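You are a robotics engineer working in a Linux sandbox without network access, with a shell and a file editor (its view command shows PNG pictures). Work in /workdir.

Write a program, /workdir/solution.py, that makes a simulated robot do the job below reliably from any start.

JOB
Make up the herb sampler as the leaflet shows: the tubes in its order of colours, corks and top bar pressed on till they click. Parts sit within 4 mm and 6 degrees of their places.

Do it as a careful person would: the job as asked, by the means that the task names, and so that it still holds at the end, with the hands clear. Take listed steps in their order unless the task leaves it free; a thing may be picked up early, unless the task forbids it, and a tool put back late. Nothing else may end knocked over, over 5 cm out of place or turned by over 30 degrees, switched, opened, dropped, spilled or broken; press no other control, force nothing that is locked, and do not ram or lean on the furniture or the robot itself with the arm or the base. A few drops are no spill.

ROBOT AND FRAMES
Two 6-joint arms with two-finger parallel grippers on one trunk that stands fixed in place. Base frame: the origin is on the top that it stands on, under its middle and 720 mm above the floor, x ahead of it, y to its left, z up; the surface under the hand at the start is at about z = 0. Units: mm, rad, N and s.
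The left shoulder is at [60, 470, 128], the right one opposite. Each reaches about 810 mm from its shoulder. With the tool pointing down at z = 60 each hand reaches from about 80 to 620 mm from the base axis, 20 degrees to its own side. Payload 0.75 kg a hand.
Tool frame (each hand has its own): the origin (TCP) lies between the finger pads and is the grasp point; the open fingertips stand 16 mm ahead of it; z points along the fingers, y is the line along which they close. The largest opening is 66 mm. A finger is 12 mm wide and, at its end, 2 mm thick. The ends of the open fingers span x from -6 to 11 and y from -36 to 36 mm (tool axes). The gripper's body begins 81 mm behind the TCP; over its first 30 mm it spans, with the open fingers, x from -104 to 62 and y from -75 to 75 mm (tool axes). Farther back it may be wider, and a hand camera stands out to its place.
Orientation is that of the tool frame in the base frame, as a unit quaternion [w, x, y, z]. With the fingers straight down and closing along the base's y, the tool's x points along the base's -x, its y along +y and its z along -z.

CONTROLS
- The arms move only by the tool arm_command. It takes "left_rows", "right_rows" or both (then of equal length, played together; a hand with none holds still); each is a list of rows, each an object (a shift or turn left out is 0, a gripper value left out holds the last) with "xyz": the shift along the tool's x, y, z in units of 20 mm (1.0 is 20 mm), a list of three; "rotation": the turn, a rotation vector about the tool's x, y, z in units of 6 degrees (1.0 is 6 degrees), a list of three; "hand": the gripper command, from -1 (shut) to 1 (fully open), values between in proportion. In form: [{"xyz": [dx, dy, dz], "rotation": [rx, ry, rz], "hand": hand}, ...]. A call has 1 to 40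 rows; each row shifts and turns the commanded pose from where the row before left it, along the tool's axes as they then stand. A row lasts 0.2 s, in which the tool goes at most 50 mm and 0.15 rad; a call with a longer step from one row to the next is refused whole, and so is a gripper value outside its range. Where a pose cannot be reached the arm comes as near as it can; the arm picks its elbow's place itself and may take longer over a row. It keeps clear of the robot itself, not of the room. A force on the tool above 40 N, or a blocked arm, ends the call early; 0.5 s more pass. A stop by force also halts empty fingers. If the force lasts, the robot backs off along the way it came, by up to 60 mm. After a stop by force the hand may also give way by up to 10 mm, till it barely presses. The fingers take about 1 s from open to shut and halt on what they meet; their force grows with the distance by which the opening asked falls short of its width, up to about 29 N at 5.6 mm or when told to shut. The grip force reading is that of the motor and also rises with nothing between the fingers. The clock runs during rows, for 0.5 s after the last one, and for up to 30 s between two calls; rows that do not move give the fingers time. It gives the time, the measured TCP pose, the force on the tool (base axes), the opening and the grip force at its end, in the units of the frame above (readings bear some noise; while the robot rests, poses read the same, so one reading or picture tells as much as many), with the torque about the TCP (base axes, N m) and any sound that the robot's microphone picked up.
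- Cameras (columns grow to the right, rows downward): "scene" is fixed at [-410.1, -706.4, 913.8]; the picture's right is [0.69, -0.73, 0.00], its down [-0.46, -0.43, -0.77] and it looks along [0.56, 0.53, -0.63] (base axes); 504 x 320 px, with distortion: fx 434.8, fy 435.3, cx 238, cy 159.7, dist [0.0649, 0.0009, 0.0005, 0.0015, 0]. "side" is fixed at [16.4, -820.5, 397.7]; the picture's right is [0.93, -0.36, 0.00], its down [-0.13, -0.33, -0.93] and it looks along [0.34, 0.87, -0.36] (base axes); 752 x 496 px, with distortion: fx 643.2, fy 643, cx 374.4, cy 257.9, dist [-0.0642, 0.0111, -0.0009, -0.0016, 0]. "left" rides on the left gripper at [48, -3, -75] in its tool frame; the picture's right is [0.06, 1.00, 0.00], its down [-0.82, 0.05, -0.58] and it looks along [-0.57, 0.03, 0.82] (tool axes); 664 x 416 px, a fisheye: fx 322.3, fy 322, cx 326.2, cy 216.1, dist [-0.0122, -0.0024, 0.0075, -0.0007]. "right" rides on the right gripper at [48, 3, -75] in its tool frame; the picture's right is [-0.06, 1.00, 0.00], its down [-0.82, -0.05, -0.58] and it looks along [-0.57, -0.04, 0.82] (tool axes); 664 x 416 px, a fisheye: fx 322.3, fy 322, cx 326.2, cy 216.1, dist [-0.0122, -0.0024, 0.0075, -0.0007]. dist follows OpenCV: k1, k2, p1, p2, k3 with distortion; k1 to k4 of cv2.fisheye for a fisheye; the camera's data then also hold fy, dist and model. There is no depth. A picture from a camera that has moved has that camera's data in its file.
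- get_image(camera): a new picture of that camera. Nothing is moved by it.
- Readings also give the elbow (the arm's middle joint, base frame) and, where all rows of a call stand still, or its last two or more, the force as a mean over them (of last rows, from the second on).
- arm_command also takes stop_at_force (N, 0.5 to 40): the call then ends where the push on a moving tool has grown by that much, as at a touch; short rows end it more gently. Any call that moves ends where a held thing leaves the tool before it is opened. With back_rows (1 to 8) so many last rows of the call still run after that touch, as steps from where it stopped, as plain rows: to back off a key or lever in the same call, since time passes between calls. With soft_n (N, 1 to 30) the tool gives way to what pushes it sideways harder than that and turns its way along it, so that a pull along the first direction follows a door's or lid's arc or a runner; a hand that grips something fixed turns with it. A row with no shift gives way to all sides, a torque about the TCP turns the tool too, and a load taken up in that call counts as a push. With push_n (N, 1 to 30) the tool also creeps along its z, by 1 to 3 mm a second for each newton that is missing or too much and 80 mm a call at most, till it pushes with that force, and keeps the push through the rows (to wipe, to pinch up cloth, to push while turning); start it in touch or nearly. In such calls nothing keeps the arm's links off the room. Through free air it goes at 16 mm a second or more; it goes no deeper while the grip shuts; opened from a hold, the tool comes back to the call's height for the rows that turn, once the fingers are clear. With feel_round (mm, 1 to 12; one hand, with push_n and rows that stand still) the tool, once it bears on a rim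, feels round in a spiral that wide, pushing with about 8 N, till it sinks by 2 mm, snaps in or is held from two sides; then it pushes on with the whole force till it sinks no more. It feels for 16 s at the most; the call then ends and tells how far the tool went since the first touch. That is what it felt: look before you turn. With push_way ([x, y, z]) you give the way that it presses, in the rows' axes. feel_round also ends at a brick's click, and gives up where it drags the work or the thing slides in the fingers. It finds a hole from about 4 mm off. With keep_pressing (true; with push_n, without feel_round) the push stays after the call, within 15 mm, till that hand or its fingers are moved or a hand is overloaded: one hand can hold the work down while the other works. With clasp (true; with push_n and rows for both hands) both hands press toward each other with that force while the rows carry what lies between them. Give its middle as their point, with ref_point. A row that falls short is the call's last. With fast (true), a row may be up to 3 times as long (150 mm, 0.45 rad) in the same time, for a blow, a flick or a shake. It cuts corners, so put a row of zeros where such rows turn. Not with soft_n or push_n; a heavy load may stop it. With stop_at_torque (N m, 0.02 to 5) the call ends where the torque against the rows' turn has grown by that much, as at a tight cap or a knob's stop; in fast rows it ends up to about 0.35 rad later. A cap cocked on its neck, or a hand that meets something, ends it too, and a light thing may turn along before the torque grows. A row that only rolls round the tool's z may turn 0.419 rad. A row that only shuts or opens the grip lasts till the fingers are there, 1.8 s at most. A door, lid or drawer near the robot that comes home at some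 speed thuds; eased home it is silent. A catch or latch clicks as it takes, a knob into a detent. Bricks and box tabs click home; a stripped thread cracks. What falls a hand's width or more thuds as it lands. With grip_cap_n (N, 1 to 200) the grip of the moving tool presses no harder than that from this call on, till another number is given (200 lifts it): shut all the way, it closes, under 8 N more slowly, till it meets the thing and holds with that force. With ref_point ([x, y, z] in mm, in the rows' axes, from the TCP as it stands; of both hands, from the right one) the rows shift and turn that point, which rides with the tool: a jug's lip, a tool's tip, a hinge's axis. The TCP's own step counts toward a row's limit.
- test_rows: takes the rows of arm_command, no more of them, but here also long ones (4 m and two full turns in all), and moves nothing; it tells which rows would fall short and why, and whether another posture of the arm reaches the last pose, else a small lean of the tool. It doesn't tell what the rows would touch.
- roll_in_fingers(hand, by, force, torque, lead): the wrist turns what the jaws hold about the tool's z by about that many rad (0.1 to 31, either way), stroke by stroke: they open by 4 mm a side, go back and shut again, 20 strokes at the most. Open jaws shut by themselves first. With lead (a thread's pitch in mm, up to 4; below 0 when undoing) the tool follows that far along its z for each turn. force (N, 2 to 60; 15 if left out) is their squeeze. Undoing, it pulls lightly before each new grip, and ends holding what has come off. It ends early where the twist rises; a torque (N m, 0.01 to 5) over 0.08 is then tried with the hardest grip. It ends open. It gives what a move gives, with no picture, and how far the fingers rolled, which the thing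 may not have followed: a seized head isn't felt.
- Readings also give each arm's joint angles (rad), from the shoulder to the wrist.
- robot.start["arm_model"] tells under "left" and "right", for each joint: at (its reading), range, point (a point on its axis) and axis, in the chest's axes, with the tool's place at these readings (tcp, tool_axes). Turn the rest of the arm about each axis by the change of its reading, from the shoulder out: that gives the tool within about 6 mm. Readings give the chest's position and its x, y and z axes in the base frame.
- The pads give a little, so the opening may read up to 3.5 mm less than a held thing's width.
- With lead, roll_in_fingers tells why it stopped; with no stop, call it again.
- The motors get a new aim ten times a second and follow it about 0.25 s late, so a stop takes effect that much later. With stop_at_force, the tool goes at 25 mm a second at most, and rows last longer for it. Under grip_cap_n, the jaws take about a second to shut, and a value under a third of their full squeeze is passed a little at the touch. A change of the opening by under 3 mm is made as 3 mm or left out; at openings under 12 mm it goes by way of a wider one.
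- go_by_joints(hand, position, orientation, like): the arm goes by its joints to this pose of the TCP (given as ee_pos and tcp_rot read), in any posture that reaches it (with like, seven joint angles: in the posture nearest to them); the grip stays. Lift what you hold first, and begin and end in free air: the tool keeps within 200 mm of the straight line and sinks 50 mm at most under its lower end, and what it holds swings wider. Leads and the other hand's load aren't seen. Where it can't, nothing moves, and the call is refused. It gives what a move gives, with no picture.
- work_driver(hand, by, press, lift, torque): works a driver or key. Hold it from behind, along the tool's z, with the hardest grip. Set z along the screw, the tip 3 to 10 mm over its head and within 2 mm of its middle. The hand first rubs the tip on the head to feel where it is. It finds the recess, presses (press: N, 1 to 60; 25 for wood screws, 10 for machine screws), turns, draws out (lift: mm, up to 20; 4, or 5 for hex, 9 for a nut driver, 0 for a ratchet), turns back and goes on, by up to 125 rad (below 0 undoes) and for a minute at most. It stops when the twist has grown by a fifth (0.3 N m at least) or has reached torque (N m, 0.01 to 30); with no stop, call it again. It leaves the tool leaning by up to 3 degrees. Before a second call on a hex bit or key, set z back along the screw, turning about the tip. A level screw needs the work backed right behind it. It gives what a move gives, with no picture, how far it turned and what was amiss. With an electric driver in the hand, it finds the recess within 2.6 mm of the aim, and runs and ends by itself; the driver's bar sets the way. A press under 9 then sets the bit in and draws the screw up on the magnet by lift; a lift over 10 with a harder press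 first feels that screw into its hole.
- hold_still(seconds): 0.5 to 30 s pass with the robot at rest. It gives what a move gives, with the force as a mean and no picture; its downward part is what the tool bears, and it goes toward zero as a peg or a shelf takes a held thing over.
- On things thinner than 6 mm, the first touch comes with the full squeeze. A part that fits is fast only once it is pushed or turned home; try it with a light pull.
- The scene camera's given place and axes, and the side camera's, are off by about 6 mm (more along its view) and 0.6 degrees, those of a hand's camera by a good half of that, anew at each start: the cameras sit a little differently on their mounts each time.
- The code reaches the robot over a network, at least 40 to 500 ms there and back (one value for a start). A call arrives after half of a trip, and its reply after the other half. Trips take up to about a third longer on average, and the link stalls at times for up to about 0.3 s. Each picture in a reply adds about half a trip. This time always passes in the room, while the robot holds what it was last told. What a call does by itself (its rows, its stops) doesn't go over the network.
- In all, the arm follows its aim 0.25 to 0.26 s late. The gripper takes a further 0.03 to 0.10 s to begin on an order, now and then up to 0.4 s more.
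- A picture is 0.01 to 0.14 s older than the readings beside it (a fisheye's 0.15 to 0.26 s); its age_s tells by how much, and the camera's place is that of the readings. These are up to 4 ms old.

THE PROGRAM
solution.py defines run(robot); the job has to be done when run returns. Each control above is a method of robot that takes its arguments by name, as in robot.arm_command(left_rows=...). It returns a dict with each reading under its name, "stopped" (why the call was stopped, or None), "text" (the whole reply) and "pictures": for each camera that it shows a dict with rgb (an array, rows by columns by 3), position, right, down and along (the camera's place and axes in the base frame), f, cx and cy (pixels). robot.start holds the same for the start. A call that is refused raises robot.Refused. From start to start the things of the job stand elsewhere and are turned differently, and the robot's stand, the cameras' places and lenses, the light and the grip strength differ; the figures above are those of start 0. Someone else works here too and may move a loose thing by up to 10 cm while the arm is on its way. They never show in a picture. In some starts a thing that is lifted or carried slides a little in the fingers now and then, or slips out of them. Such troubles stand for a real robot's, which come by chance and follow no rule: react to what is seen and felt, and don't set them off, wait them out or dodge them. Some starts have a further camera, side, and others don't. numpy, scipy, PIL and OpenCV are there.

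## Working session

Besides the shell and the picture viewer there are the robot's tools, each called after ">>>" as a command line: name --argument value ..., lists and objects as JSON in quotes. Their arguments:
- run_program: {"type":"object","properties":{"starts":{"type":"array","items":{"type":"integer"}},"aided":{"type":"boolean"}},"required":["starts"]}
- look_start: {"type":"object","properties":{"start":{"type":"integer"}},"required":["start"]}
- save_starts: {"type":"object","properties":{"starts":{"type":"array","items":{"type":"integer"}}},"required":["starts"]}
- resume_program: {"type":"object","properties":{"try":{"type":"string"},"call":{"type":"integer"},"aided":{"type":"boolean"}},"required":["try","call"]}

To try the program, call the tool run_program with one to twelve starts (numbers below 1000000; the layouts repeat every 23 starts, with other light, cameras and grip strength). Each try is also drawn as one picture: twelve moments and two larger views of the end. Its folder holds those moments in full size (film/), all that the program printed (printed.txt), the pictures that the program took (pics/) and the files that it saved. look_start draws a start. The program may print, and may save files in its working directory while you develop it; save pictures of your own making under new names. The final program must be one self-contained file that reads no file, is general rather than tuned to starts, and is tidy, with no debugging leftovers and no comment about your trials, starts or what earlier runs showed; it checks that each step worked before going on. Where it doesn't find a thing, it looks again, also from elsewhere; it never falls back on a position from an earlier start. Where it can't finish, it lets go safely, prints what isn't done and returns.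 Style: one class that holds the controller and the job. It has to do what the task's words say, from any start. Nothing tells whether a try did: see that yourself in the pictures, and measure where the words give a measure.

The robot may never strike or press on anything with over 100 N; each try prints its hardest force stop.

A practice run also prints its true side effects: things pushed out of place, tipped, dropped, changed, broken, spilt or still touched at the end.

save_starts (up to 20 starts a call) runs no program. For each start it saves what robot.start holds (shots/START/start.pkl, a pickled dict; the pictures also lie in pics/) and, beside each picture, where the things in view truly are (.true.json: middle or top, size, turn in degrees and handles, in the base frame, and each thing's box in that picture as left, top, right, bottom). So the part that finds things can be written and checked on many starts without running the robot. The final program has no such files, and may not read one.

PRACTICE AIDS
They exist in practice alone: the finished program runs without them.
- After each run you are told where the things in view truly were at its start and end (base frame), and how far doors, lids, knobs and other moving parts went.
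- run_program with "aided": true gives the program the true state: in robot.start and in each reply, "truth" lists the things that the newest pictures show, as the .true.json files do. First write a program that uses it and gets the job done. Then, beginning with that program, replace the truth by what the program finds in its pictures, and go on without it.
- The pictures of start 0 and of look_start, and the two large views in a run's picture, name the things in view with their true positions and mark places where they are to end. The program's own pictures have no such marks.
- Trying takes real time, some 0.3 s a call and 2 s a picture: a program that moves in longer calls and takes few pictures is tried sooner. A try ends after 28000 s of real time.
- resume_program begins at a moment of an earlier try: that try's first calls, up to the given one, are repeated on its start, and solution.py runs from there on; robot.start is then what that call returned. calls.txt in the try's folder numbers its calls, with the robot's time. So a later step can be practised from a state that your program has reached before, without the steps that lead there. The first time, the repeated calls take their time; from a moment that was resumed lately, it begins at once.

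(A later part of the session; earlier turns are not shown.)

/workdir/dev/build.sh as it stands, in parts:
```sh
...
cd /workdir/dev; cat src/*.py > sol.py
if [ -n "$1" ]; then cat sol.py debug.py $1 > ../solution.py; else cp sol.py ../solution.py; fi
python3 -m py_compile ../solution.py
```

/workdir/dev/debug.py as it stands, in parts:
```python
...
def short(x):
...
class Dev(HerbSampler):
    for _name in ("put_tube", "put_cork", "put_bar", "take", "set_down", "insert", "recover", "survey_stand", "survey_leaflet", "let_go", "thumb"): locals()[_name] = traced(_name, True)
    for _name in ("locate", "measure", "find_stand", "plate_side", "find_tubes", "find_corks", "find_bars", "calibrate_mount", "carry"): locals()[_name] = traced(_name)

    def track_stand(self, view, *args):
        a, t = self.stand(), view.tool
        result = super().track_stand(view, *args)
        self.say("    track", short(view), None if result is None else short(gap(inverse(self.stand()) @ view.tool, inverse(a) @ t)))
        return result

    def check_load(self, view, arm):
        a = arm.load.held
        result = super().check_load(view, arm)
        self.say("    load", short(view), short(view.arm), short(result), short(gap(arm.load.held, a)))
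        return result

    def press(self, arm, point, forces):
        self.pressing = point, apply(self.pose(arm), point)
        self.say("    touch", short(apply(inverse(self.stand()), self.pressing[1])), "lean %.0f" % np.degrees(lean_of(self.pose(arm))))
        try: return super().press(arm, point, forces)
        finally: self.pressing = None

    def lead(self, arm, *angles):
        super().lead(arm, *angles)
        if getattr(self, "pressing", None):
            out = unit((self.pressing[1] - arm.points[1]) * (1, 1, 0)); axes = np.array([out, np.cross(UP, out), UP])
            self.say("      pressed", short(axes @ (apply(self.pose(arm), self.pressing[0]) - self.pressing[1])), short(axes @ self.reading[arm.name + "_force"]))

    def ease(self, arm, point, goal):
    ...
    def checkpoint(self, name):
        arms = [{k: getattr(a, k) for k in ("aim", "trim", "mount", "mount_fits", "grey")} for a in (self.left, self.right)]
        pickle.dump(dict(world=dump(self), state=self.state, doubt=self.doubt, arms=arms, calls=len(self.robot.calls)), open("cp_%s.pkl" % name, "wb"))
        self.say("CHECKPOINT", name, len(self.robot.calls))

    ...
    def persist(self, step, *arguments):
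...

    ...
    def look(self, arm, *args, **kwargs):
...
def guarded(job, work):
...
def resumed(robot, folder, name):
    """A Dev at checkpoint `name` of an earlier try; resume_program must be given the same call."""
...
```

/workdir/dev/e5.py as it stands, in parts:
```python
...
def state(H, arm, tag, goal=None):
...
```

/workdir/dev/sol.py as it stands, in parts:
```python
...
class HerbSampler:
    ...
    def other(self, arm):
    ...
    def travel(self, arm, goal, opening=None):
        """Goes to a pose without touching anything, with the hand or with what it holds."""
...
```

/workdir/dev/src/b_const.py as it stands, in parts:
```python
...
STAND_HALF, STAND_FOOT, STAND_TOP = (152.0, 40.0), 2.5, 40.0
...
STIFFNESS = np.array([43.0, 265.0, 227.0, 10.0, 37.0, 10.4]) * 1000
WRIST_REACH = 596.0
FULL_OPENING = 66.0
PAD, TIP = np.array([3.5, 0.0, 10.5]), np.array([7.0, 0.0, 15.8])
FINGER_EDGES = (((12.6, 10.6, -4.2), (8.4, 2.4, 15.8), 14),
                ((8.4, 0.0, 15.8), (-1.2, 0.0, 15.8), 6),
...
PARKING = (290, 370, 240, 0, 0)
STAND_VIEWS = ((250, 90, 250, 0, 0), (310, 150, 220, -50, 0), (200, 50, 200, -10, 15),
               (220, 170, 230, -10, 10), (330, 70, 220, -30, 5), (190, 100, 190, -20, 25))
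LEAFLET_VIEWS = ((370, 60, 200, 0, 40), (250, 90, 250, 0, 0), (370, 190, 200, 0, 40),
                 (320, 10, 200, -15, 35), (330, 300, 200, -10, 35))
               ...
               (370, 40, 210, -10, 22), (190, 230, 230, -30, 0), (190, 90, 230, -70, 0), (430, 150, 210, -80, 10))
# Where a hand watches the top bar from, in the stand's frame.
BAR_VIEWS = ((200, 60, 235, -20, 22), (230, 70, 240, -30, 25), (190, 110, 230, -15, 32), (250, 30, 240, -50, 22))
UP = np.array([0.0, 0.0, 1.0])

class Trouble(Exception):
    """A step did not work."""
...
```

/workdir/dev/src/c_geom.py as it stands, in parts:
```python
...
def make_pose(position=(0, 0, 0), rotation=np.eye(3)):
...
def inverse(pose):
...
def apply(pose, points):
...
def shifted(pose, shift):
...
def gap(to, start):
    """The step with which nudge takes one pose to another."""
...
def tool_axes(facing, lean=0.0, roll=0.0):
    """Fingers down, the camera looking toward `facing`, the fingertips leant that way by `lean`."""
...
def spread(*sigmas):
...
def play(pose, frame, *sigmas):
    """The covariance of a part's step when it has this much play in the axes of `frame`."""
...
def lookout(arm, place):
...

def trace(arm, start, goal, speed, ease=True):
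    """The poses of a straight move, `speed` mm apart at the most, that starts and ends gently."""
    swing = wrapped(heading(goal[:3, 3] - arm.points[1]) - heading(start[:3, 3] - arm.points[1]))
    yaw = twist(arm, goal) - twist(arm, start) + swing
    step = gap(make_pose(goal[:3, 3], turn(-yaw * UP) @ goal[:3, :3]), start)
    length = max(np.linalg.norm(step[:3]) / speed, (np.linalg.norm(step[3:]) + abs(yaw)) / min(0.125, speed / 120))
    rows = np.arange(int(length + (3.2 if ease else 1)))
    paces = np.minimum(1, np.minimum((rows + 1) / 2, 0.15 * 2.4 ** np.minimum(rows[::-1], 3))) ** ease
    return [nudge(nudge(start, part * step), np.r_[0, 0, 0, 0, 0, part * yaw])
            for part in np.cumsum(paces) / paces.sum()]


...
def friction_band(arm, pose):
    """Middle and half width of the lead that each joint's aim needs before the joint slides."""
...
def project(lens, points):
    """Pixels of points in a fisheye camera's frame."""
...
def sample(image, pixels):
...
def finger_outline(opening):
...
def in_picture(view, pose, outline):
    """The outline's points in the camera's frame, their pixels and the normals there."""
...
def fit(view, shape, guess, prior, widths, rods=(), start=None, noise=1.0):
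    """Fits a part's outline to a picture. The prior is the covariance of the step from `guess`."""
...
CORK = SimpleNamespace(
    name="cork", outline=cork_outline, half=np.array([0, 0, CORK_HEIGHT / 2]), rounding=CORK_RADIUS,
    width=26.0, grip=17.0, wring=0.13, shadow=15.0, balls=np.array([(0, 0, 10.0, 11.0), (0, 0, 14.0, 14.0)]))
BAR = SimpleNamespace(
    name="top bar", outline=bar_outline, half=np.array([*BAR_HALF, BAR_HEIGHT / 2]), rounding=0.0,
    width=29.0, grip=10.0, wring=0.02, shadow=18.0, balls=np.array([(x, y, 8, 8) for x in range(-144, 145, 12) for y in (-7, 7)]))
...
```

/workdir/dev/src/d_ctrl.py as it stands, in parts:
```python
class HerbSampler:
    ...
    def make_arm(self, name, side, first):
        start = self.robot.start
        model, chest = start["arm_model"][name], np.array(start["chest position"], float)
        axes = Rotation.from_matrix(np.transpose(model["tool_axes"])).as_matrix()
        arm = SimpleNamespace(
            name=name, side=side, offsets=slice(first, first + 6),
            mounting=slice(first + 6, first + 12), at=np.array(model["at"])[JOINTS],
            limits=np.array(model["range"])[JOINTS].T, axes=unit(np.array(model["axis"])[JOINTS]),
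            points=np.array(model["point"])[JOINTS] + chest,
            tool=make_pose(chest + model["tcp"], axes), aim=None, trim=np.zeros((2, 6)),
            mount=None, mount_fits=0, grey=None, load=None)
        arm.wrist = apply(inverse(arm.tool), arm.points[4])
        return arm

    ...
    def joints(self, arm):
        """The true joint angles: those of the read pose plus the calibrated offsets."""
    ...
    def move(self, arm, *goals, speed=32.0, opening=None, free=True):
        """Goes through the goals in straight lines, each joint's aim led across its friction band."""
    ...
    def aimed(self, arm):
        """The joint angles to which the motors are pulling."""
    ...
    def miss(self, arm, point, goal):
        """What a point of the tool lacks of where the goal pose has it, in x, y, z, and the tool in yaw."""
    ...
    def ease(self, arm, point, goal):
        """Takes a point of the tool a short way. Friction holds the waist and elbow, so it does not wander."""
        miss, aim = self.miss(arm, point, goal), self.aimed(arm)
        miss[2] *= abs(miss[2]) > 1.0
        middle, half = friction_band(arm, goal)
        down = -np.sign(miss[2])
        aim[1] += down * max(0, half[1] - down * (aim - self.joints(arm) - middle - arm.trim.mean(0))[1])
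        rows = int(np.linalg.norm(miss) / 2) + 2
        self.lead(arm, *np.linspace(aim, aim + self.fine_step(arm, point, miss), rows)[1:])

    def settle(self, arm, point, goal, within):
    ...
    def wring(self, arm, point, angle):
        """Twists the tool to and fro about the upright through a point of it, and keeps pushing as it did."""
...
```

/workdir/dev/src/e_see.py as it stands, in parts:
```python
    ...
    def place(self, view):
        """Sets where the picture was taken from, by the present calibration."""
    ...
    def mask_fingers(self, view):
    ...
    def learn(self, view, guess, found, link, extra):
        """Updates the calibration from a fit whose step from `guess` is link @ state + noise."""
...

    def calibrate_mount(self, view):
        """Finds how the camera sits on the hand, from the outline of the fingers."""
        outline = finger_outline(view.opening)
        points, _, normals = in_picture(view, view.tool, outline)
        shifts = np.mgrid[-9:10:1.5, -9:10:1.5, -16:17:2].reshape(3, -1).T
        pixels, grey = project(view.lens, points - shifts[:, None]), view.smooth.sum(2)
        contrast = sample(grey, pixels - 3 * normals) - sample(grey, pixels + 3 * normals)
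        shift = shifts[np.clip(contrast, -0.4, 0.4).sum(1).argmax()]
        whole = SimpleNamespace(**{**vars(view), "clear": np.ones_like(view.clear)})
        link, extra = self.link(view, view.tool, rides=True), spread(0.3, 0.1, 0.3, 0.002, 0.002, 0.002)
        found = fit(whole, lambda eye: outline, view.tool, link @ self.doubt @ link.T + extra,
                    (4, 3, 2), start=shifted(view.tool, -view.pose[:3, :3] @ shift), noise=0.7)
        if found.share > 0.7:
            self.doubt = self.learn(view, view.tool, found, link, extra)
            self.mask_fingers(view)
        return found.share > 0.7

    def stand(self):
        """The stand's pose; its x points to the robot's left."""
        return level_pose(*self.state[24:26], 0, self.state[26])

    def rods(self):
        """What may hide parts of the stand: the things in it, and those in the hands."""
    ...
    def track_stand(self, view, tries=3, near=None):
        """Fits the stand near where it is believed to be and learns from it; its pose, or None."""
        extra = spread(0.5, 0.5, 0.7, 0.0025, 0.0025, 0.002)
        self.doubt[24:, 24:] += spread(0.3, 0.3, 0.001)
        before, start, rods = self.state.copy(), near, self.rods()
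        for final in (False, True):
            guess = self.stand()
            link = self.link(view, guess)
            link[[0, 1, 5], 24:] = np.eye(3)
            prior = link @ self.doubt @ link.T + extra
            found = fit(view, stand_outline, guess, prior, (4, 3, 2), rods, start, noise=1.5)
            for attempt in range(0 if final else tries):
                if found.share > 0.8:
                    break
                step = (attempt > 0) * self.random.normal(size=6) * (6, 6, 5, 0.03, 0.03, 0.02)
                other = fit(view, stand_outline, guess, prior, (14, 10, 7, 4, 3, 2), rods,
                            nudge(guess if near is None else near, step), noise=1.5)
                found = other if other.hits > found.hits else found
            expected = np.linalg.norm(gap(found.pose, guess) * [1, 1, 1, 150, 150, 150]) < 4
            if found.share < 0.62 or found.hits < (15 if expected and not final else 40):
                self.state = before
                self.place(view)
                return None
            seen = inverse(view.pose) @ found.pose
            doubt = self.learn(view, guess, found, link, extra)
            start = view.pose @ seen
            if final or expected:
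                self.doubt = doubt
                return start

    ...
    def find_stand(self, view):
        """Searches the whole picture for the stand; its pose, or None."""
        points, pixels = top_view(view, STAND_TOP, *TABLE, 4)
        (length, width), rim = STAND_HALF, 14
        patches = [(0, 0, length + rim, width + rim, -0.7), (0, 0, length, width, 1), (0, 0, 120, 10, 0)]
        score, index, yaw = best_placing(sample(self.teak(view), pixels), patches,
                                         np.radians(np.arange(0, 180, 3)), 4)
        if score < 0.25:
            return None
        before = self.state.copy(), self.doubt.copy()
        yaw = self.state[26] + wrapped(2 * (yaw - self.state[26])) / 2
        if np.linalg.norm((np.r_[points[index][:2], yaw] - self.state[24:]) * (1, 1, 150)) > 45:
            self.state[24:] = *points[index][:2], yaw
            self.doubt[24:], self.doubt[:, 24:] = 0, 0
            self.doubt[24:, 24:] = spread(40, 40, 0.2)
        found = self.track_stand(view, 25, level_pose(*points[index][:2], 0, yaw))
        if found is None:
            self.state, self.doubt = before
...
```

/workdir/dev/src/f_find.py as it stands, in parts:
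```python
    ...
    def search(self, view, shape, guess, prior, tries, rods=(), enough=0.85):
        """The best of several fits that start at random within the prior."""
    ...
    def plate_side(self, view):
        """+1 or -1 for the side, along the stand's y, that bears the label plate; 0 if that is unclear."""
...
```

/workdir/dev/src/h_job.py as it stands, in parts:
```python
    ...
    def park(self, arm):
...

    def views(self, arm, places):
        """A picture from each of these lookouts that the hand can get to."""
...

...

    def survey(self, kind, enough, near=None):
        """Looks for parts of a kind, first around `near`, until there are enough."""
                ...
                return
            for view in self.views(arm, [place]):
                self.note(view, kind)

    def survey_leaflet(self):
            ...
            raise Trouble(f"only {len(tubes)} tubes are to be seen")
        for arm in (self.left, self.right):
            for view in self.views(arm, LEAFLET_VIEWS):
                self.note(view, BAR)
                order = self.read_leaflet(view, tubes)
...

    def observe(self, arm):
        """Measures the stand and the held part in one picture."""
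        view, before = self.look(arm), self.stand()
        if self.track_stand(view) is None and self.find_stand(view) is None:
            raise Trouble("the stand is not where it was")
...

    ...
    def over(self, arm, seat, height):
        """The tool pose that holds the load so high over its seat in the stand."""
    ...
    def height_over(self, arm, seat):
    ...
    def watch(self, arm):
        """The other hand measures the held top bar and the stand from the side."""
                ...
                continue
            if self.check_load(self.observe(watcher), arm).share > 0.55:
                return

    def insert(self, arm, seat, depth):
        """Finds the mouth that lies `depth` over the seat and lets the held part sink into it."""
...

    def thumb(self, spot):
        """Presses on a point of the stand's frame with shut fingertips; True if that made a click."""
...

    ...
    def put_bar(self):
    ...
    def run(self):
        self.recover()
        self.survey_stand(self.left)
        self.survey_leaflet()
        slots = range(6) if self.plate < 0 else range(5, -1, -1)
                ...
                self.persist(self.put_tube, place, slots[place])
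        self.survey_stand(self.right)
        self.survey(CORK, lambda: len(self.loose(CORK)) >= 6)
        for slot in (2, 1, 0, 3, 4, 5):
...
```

View /tmp/a.png

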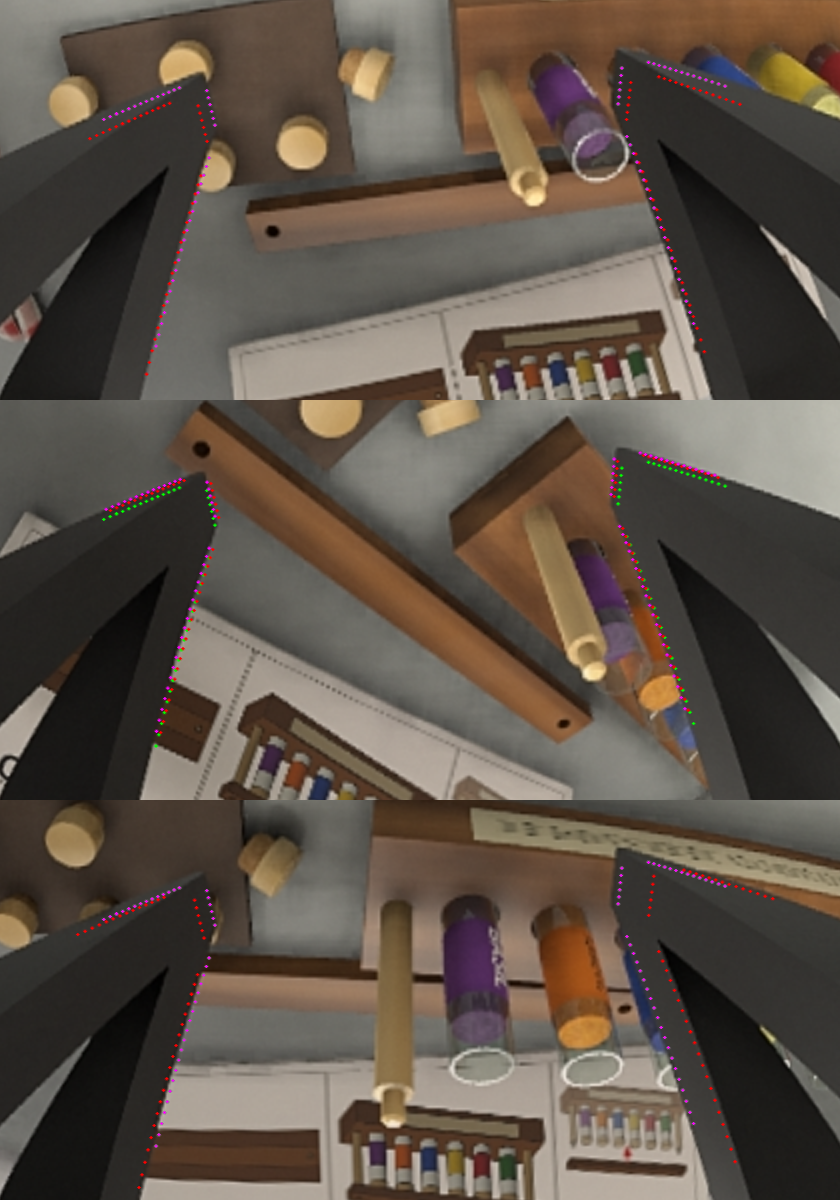

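```bash
cd /workdir/dev && rm -f /tmp/a.png; python3 show.py 2 1 016_start3:412,414 016_start0:375,378,411,429
```

```text
(no output)
```

View /tmp/a.png

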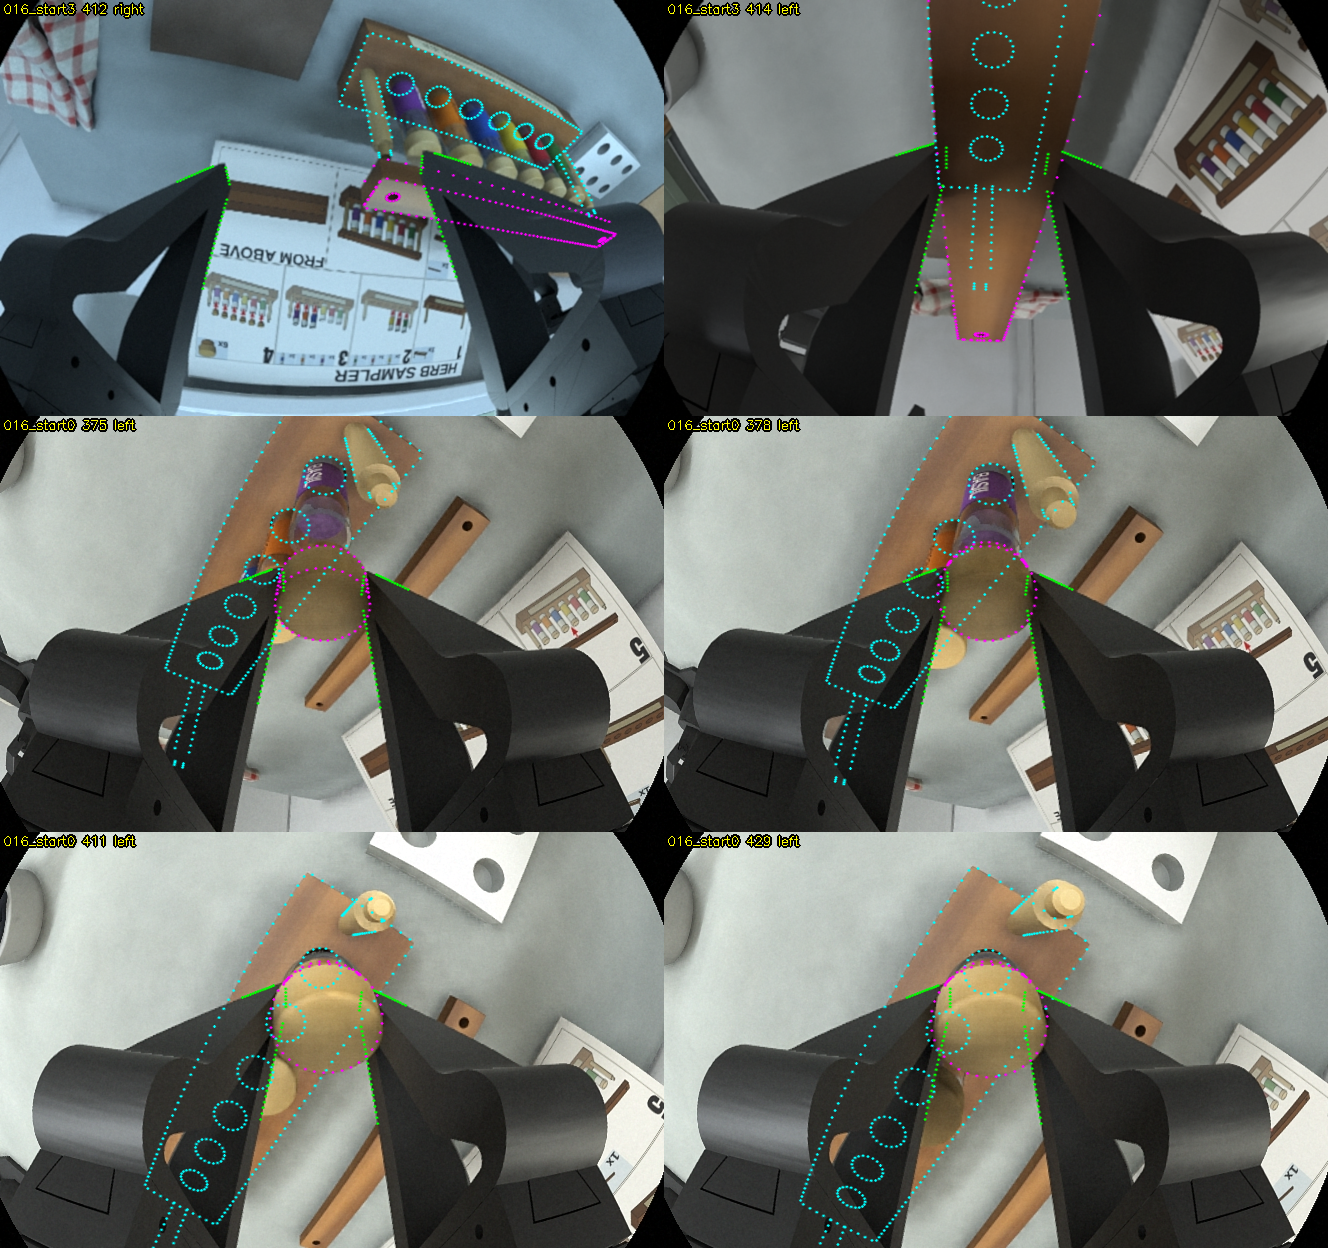

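```bash
cd /workdir/dev && python3 - <<'E'
s=open('src/b_const.py').read()
a=s.index("STAND_VIEWS =");b=s.index("LEAFLET_VIEWS =")
s=s[:a]+"STAND_VIEWS = ((250, 90, 250, 0, 0), (310, 150, 220, -50, 0), (200, 50, 200, -10, 15), (250, 250, 240, -10, 0))\n"+s[b:]
a=s.index("# Where a hand watches");b=s.index("UP = np.array")
s=s[:a]+'''# The same in the stand's frame, for watching the top bar.
BAR_VIEWS = ((150, 65, 235, 0, 22), (180, 70, 235, -12, 24), (210, 75, 240, -25, 25), (200, 110, 230, -20, 32))
# Looks at the stand: at which of its x, with what facing and lean, and from how far.
GAZES = ((40, 0, 3, 260), (0, -15, 25, 280), (60, -50, 5, 250), (90, 25, 15, 240), (110, -25, 30, 260),
         (30, -75, 15, 250), (100, -35, 12, 240), (130, 0, 22, 250), (140, -60, 25, 260), (70, -5, 35, 300))
'''+s[b:]
s=s.replace("FINGER_EDGES =","CAMERA, CLEAR_SIGHT = np.array([48.0, 0.0, -75.0]), np.array([-0.24, 0.0, 0.97])\nFINGER_EDGES =")
open('src/b_const.py','w').write(s)

s=open('src/c_geom.py').read()
s=s.replace('''def trace(''','''def gaze(arm, point, facing, lean, distance):
    """The tool pose whose camera sees a point clear of the fingers; degrees, mirrored for the right hand."""
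    axes = tool_axes(arm.side * np.radians(facing), np.radians(lean))
    return make_pose(point - axes @ (CAMERA + distance * CLEAR_SIGHT), axes)


def trace(''')
open('src/c_geom.py','w').write(s)

s=open('src/d_ctrl.py').read()
s=s.replace("mount=None, mount_fits=0, grey=None","mount=None, grey=None")
a=s.index("        miss, aim = self.miss(arm, point, goal)");b=s.index("        rows = int(np.linalg.norm(miss) / 2)")
s=s[:a]+'''        miss, (middle, half) = self.miss(arm, point, goal), friction_band(arm, goal)
        miss[2] *= abs(miss[2]) > 1.0
        rest, down = self.joints(arm) + middle + arm.trim.mean(0), -np.sign(miss[2])
        aim = np.clip(self.aimed(arm), rest - half - SURPLUS, rest + half + SURPLUS)
        aim[1] += down * max(0, half[1] - down * (aim - rest)[1])
'''+s[b:]
open('src/d_ctrl.py','w').write(s)
s=open('src/b_const.py').read()
s=s.replace("WRIST_REACH =","SURPLUS = 0.01\nWRIST_REACH =")
open('src/b_const.py','w').write(s)

s=open('src/e_see.py').read()
a=s.index("    def calibrate_mount(");b=s.index("    def stand(")
s=s[:a]+'''    def calibrate_mount(self, views):
        """Finds how the camera sits on the hand, from the fingers, which stand out in a blend of pictures."""
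        view = SimpleNamespace(**vars(views[-1]))
        view.smooth, view.clear = np.mean([each.smooth for each in views], axis=0), np.ones_like(view.clear)
        self.place(view)
        outline = finger_outline(view.opening)
        points, _, normals = in_picture(view, view.tool, outline)
        shifts = np.mgrid[-9:10, -9:10, -16:17:1.5].reshape(3, -1).T
        pixels, grey = project(view.lens, points - shifts[:, None]), view.smooth.sum(2)
        contrast = sample(grey, pixels - 3 * normals) - sample(grey, pixels + 3 * normals)
        shift = shifts[np.clip(contrast, -0.4, 0.4).sum(1).argmax()]
        link, extra = self.link(view, view.tool, rides=True), spread(0.3, 0.1, 0.3, 0.002, 0.002, 0.002)
        found = fit(view, lambda eye: outline, view.tool, link @ self.doubt @ link.T + extra,
                    (4, 3, 2), start=shifted(view.tool, -view.pose[:3, :3] @ shift), noise=0.5)
        if found.share > 0.8:
            self.doubt = self.learn(view, view.tool, found, link, extra)
            for each in views:
                self.place(each)
                self.mask_fingers(each)
        return found.share > 0.8

'''+s[b:]
s=s.replace('''learns from it; its pose, or None."""''','''learns from it; the fit, or None."""''')
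s=s.replace('''        before, start, rods = self.state.copy(), near, self.rods()
''','''        before, start, rods = self.state.copy(), near, self.rods()
        self.place(view)
''')
s=s.replace('''                self.doubt = doubt
                return start''','''                self.doubt = doubt
                return found''')
s=s.replace('''for the stand; its pose, or None."""
''','''for the stand; the fit, or None."""
        self.place(view)
''')
open('src/e_see.py','w').write(s)

s=open('src/f_find.py').read()
a=s.index("    def check_load(")
s=s[:a]+'''    def check_load(self, view, arm):
        """Measures how a part sits in the arm's fingers; False if it is not seen there.

        The other hand's camera is only trusted with what the holding hand's own sees badly.
        """
        part, tool, best = arm.load, self.pose(arm), None
        guess, pads = tool @ part.held, tool @ make_pose(PAD)
        side, yaw = (0.6, 0.015) if view.arm is arm else (0.15, 0.0005)
        for slide, swing, enough in ((1.5, 0.03, 0.68), (6, 0.035, 0.6), (6, 0.15, 1)):
            prior = play(guess, pads, slide, side, 1.3 * slide, 0.015, swing, yaw)
            found = self.search(view, part.kind.outline, guess, prior, int(4 * slide), enough=0.75)
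            best = found if best is None or found.hits > 1.25 * best.hits else best
            if best.share > enough:
                break
        if best.share > 0.55:
            part.held = inverse(tool) @ best.pose
        return best.share > 0.55
'''
open('src/f_find.py','w').write(s)

s=open('src/h_job.py').read()
a=s.index("    def views(");b=s.index("    def survey(")
s=s[:a]+'''    def views(self, arm, poses):
        """A picture from each of these poses that the hand can get to."""
        for pose in poses:
            self.park(self.other(arm))
            try:
                self.travel(arm, pose, None if arm.load else FULL_OPENING)
            except NoWay:
                continue
            yield self.look(arm)

    def gazes(self, arm):
        return [gaze(arm, apply(self.stand(), (arm.side * x, 0, STAND_TOP)), *how) for x, *how in GAZES]

    def survey_stand(self, arm):
        """Looks from here and there until the stand is found."""
        for view in self.views(arm, [lookout(arm, place) for place in STAND_VIEWS]):
            if self.find_stand(view):
                return
        raise Trouble("the stand is not to be seen")

    def calibrate(self, arm):
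        """Looks at the stand from several sides until one set of the arm's errors explains the pictures."""
        prior, views = (self.state.copy(), self.doubt.copy()), []
        self.survey_stand(arm)
        for view in self.views(arm, self.gazes(arm)):
            views.append(view)
            for first in range(len(views)) if len(views) > 3 else ():
                self.state, self.doubt = (part.copy() for part in prior)
                if self.calibrate_mount(views) and self.find_stand(views[first]):
                    fits = [self.track_stand(each, 10) for each in views[first + 1:] + views[:first]]
                    if sum(bool(found) and found.share > 0.75 for found in fits) >= 3:
                        self.plate += sum(self.plate_side(each) for each in views)
                        return
        self.state, self.doubt = prior
        raise Trouble(f"the {arm.name} camera does not make out the stand")

'''+s[b:]
s=s.replace("for view in self.views(arm, [place]):","for view in self.views(arm, [lookout(arm, place)]):")
s=s.replace("for view in self.views(arm, LEAFLET_VIEWS):","for view in self.views(arm, [lookout(arm, place) for place in LEAFLET_VIEWS]):")
s=s.replace("if self.track_stand(view) is None and self.find_stand(view) is None:","if not self.track_stand(view) and not self.find_stand(view):")
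s=s.replace("self.check_load(self.observe(watcher), arm).share > 0.55","self.check_load(self.observe(watcher), arm)")
a=s.index("    def insert(");b=s.index("    def thumb(")
s=s[:a]+'''    def line_up(self, arm, seat, height):
        """Measures stand and load close together, and holds the load so high over its seat."""
        if arm.load.kind is BAR:
            # Right over the stand, the bar would hide it.
            self.move(arm, self.over(arm, shifted(seat, (0, 35, 0)), height + 10), speed=10)
        self.observe(arm)
        self.move(arm, self.over(arm, seat, height), speed=8)
        if arm.load.kind is BAR:
            self.watch(arm)
        else:
            self.observe(arm)

    def insert(self, arm, seat, depth):
        """Finds the mouth that lies `depth` over the seat and lets the held part sink into it."""
        kind = arm.load.kind
        for offset in ((0, 0), (0, 0), (1.5, 0), (-1.5, 0), (0, 1.5), (0, -1.5)):
            self.line_up(arm, seat, depth + 8)
            foot, mouth, goal = arm.load.held[:3, 3], shifted(seat, (*offset, depth)), -5
            self.settle(arm, foot, self.over(arm, mouth, 4), 0.6)
            for _ in range(6):
                self.ease(arm, foot, self.over(arm, mouth, goal))
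                if self.height_over(arm, mouth) > max(goal + 2, -8):
                    self.wring(arm, foot, kind.wring)
                height = self.height_over(arm, mouth)
                if height < -8:
                    return
                goal = height - 2 if height > -2.5 else max(height - 6, -11.5)
            if kind is CORK and height < -4.5:
                return
            self.move(arm, self.over(arm, mouth, 14), speed=8, free=False)
        raise Trouble(f"the {kind.name} does not go in")

'''+s[b:]
s=s.replace('''        self.survey_stand(self.left)
''','''        for arm in (self.left, self.right):
            self.persist(self.calibrate, arm)
''').replace("        self.survey_stand(self.right)\n","")
open('src/h_job.py','w').write(s)

s=open('debug.py').read()
s=s.replace('"mount", "mount_fits", "grey"','"mount", "grey"').replace('"survey_stand", ','"survey_stand", "calibrate", ')
s=s.replace('''None if result is None else short(gap(inverse(self.stand()) @ view.tool, inverse(a) @ t)))''','''None if result is None else short(gap(inverse(self.stand()) @ view.tool, inverse(a) @ t)), short(result))''')
s=s.replace("        a, t = self.stand(), view.tool\n","        self.place(view); a, t = self.stand(), view.tool\n")
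open('debug.py','w').write(s)
E
cat > e22.py <<'E'

def run(robot):
    seed = os.getcwd().split("start")[-1].split("_")[0]
    H = resumed(robot, "/workdir/runs/016_start" + seed, {"3": 392}[seed])
    def work():
        H.put_bar()
        H.park(H.left); H.park(H.right)
    guarded(H, work)
E
./build.sh e22.py
```

```text
(no output)
```

>>> resume_program --try "016_start3" --call 392

```text
start 3: the program ran to its end; ended at 657 s after 21 calls; force stops 0; side effects: tube bar is still touched; picture: runs/017_start3/film.png
truly, at the start (base frame, mm): teak tube stand middle [334.0, 14.0, 73.0], turned -87.0 degrees; moringa tube middle [350.0, 377.0, 61.0], turned -90.0 degrees; roselle tube middle [290.0, 377.0, 61.0], turned -90.0 degrees; lemongrass tube middle [350.0, 261.0, 61.0], turned -90.0 degrees; blue pea tube middle [290.0, 319.0, 61.0], turned -90.0 degrees; turmeric tube middle [290.0, 261.0, 61.0], turned -90.0 degrees; basil tube middle [350.0, 319.0, 61.0], turned -90.0 degrees; cork middle [294.0, -189.0, 18.0], turned 22.0 degrees; cork middle [340.0, -263.0, 18.0], turned -68.0 degrees; cork middle [313.0, -329.0, 18.0], turned -135.0 degrees; cork middle [365.0, -197.0, 18.0], turned 89.0 degrees; cork middle [408.0, -281.0, 12.0], turned 60.0 degrees; cork middle [378.0, -354.0, 13.0], turned -22.0 degrees; top bar middle [441.0, 43.0, 8.0], turned -89.0 degrees; small parts board middle [333.0, -252.0, 3.0], turned -91.0 degrees; filling block middle [320.0, 319.0, 13.0], turned -90.0 degrees
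truly, at the end (base frame, mm): teak tube stand middle [334.0, 14.0, 73.0], turned -87.0 degrees; moringa tube middle [328.0, 119.0, 65.0], turned -144.0 degrees; roselle tube middle [331.0, 77.0, 65.0], turned -125.0 degrees; lemongrass tube middle [333.0, 35.0, 65.0], turned -111.0 degrees; blue pea tube middle [335.0, -6.0, 65.0], turned -128.0 degrees; turmeric tube middle [337.0, -49.0, 65.0], turned -89.0 degrees; basil tube middle [339.0, -90.0, 65.0], turned -120.0 degrees; cork middle [335.0, -6.0, 121.0], turned 65.0 degrees; cork middle [339.0, -90.0, 121.0], turned -39.0 degrees; cork middle [331.0, 77.0, 121.0], turned -130.0 degrees; cork middle [337.0, -49.0, 121.0], turned 110.0 degrees; cork middle [333.0, 35.0, 121.0], turned 95.0 degrees; cork middle [328.0, 119.0, 121.0], turned -47.0 degrees; top bar middle [299.0, 12.0, 169.0], turned -87.0 degrees; tea towel middle [349.0, -476.0, 12.0], its own corners [[223.0, -441.0, 1.0], [210.0, -563.0, 1.0], [488.0, -581.0, 1.0], [500.0, -439.0, 1.0]], 48% lying open; small parts board middle [333.0, -252.0, 3.0], turned -91.0 degrees
<run_path>.Trouble: the stand is not where it was
```

```bash
cd /workdir; ls dev dev/src; wc -l dev/src/*.py
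```

```text
dev:
base.py
build.sh
debug.py
dims.py
e1.py
e2.py
e20.py
e21.py
e22.py
e3.py
e4.py
e5.py
e6.py
geo.py
lay.py
lg.sh
mont.py
none.py
off.py
show.py
sim.py
sol.py
src
t1.py
t10.py
t11.py
t12.py
t13.py
t14.py
t15.py
t16.py
t17.py
t18.py
t19.py
t2.py
t20.py
t21.py
t22.py
t23.py
t24.py
t25.py
t26.py
t27.py
t28.py
t29.py
t3.py
t30.py
t31.py
t32.py
t33.py
t4.py
t40.py
t41.py
t42.py
t43.py
t44.py
t45.py
t5.py
t6.py
t7.py
t8.py
t9.py
truth.py

dev/src:
a_head.py
b_const.py
c_geom.py
d_ctrl.py
e_see.py
f_find.py
g_plan.py
h_job.py
z_end.py
   15 dev/src/a_head.py
   69 dev/src/b_const.py
  456 dev/src/c_geom.py
  171 dev/src/d_ctrl.py
  175 dev/src/e_see.py
  181 dev/src/f_find.py
  136 dev/src/g_plan.py
  316 dev/src/h_job.py
    3 dev/src/z_end.py
 1522 total
```

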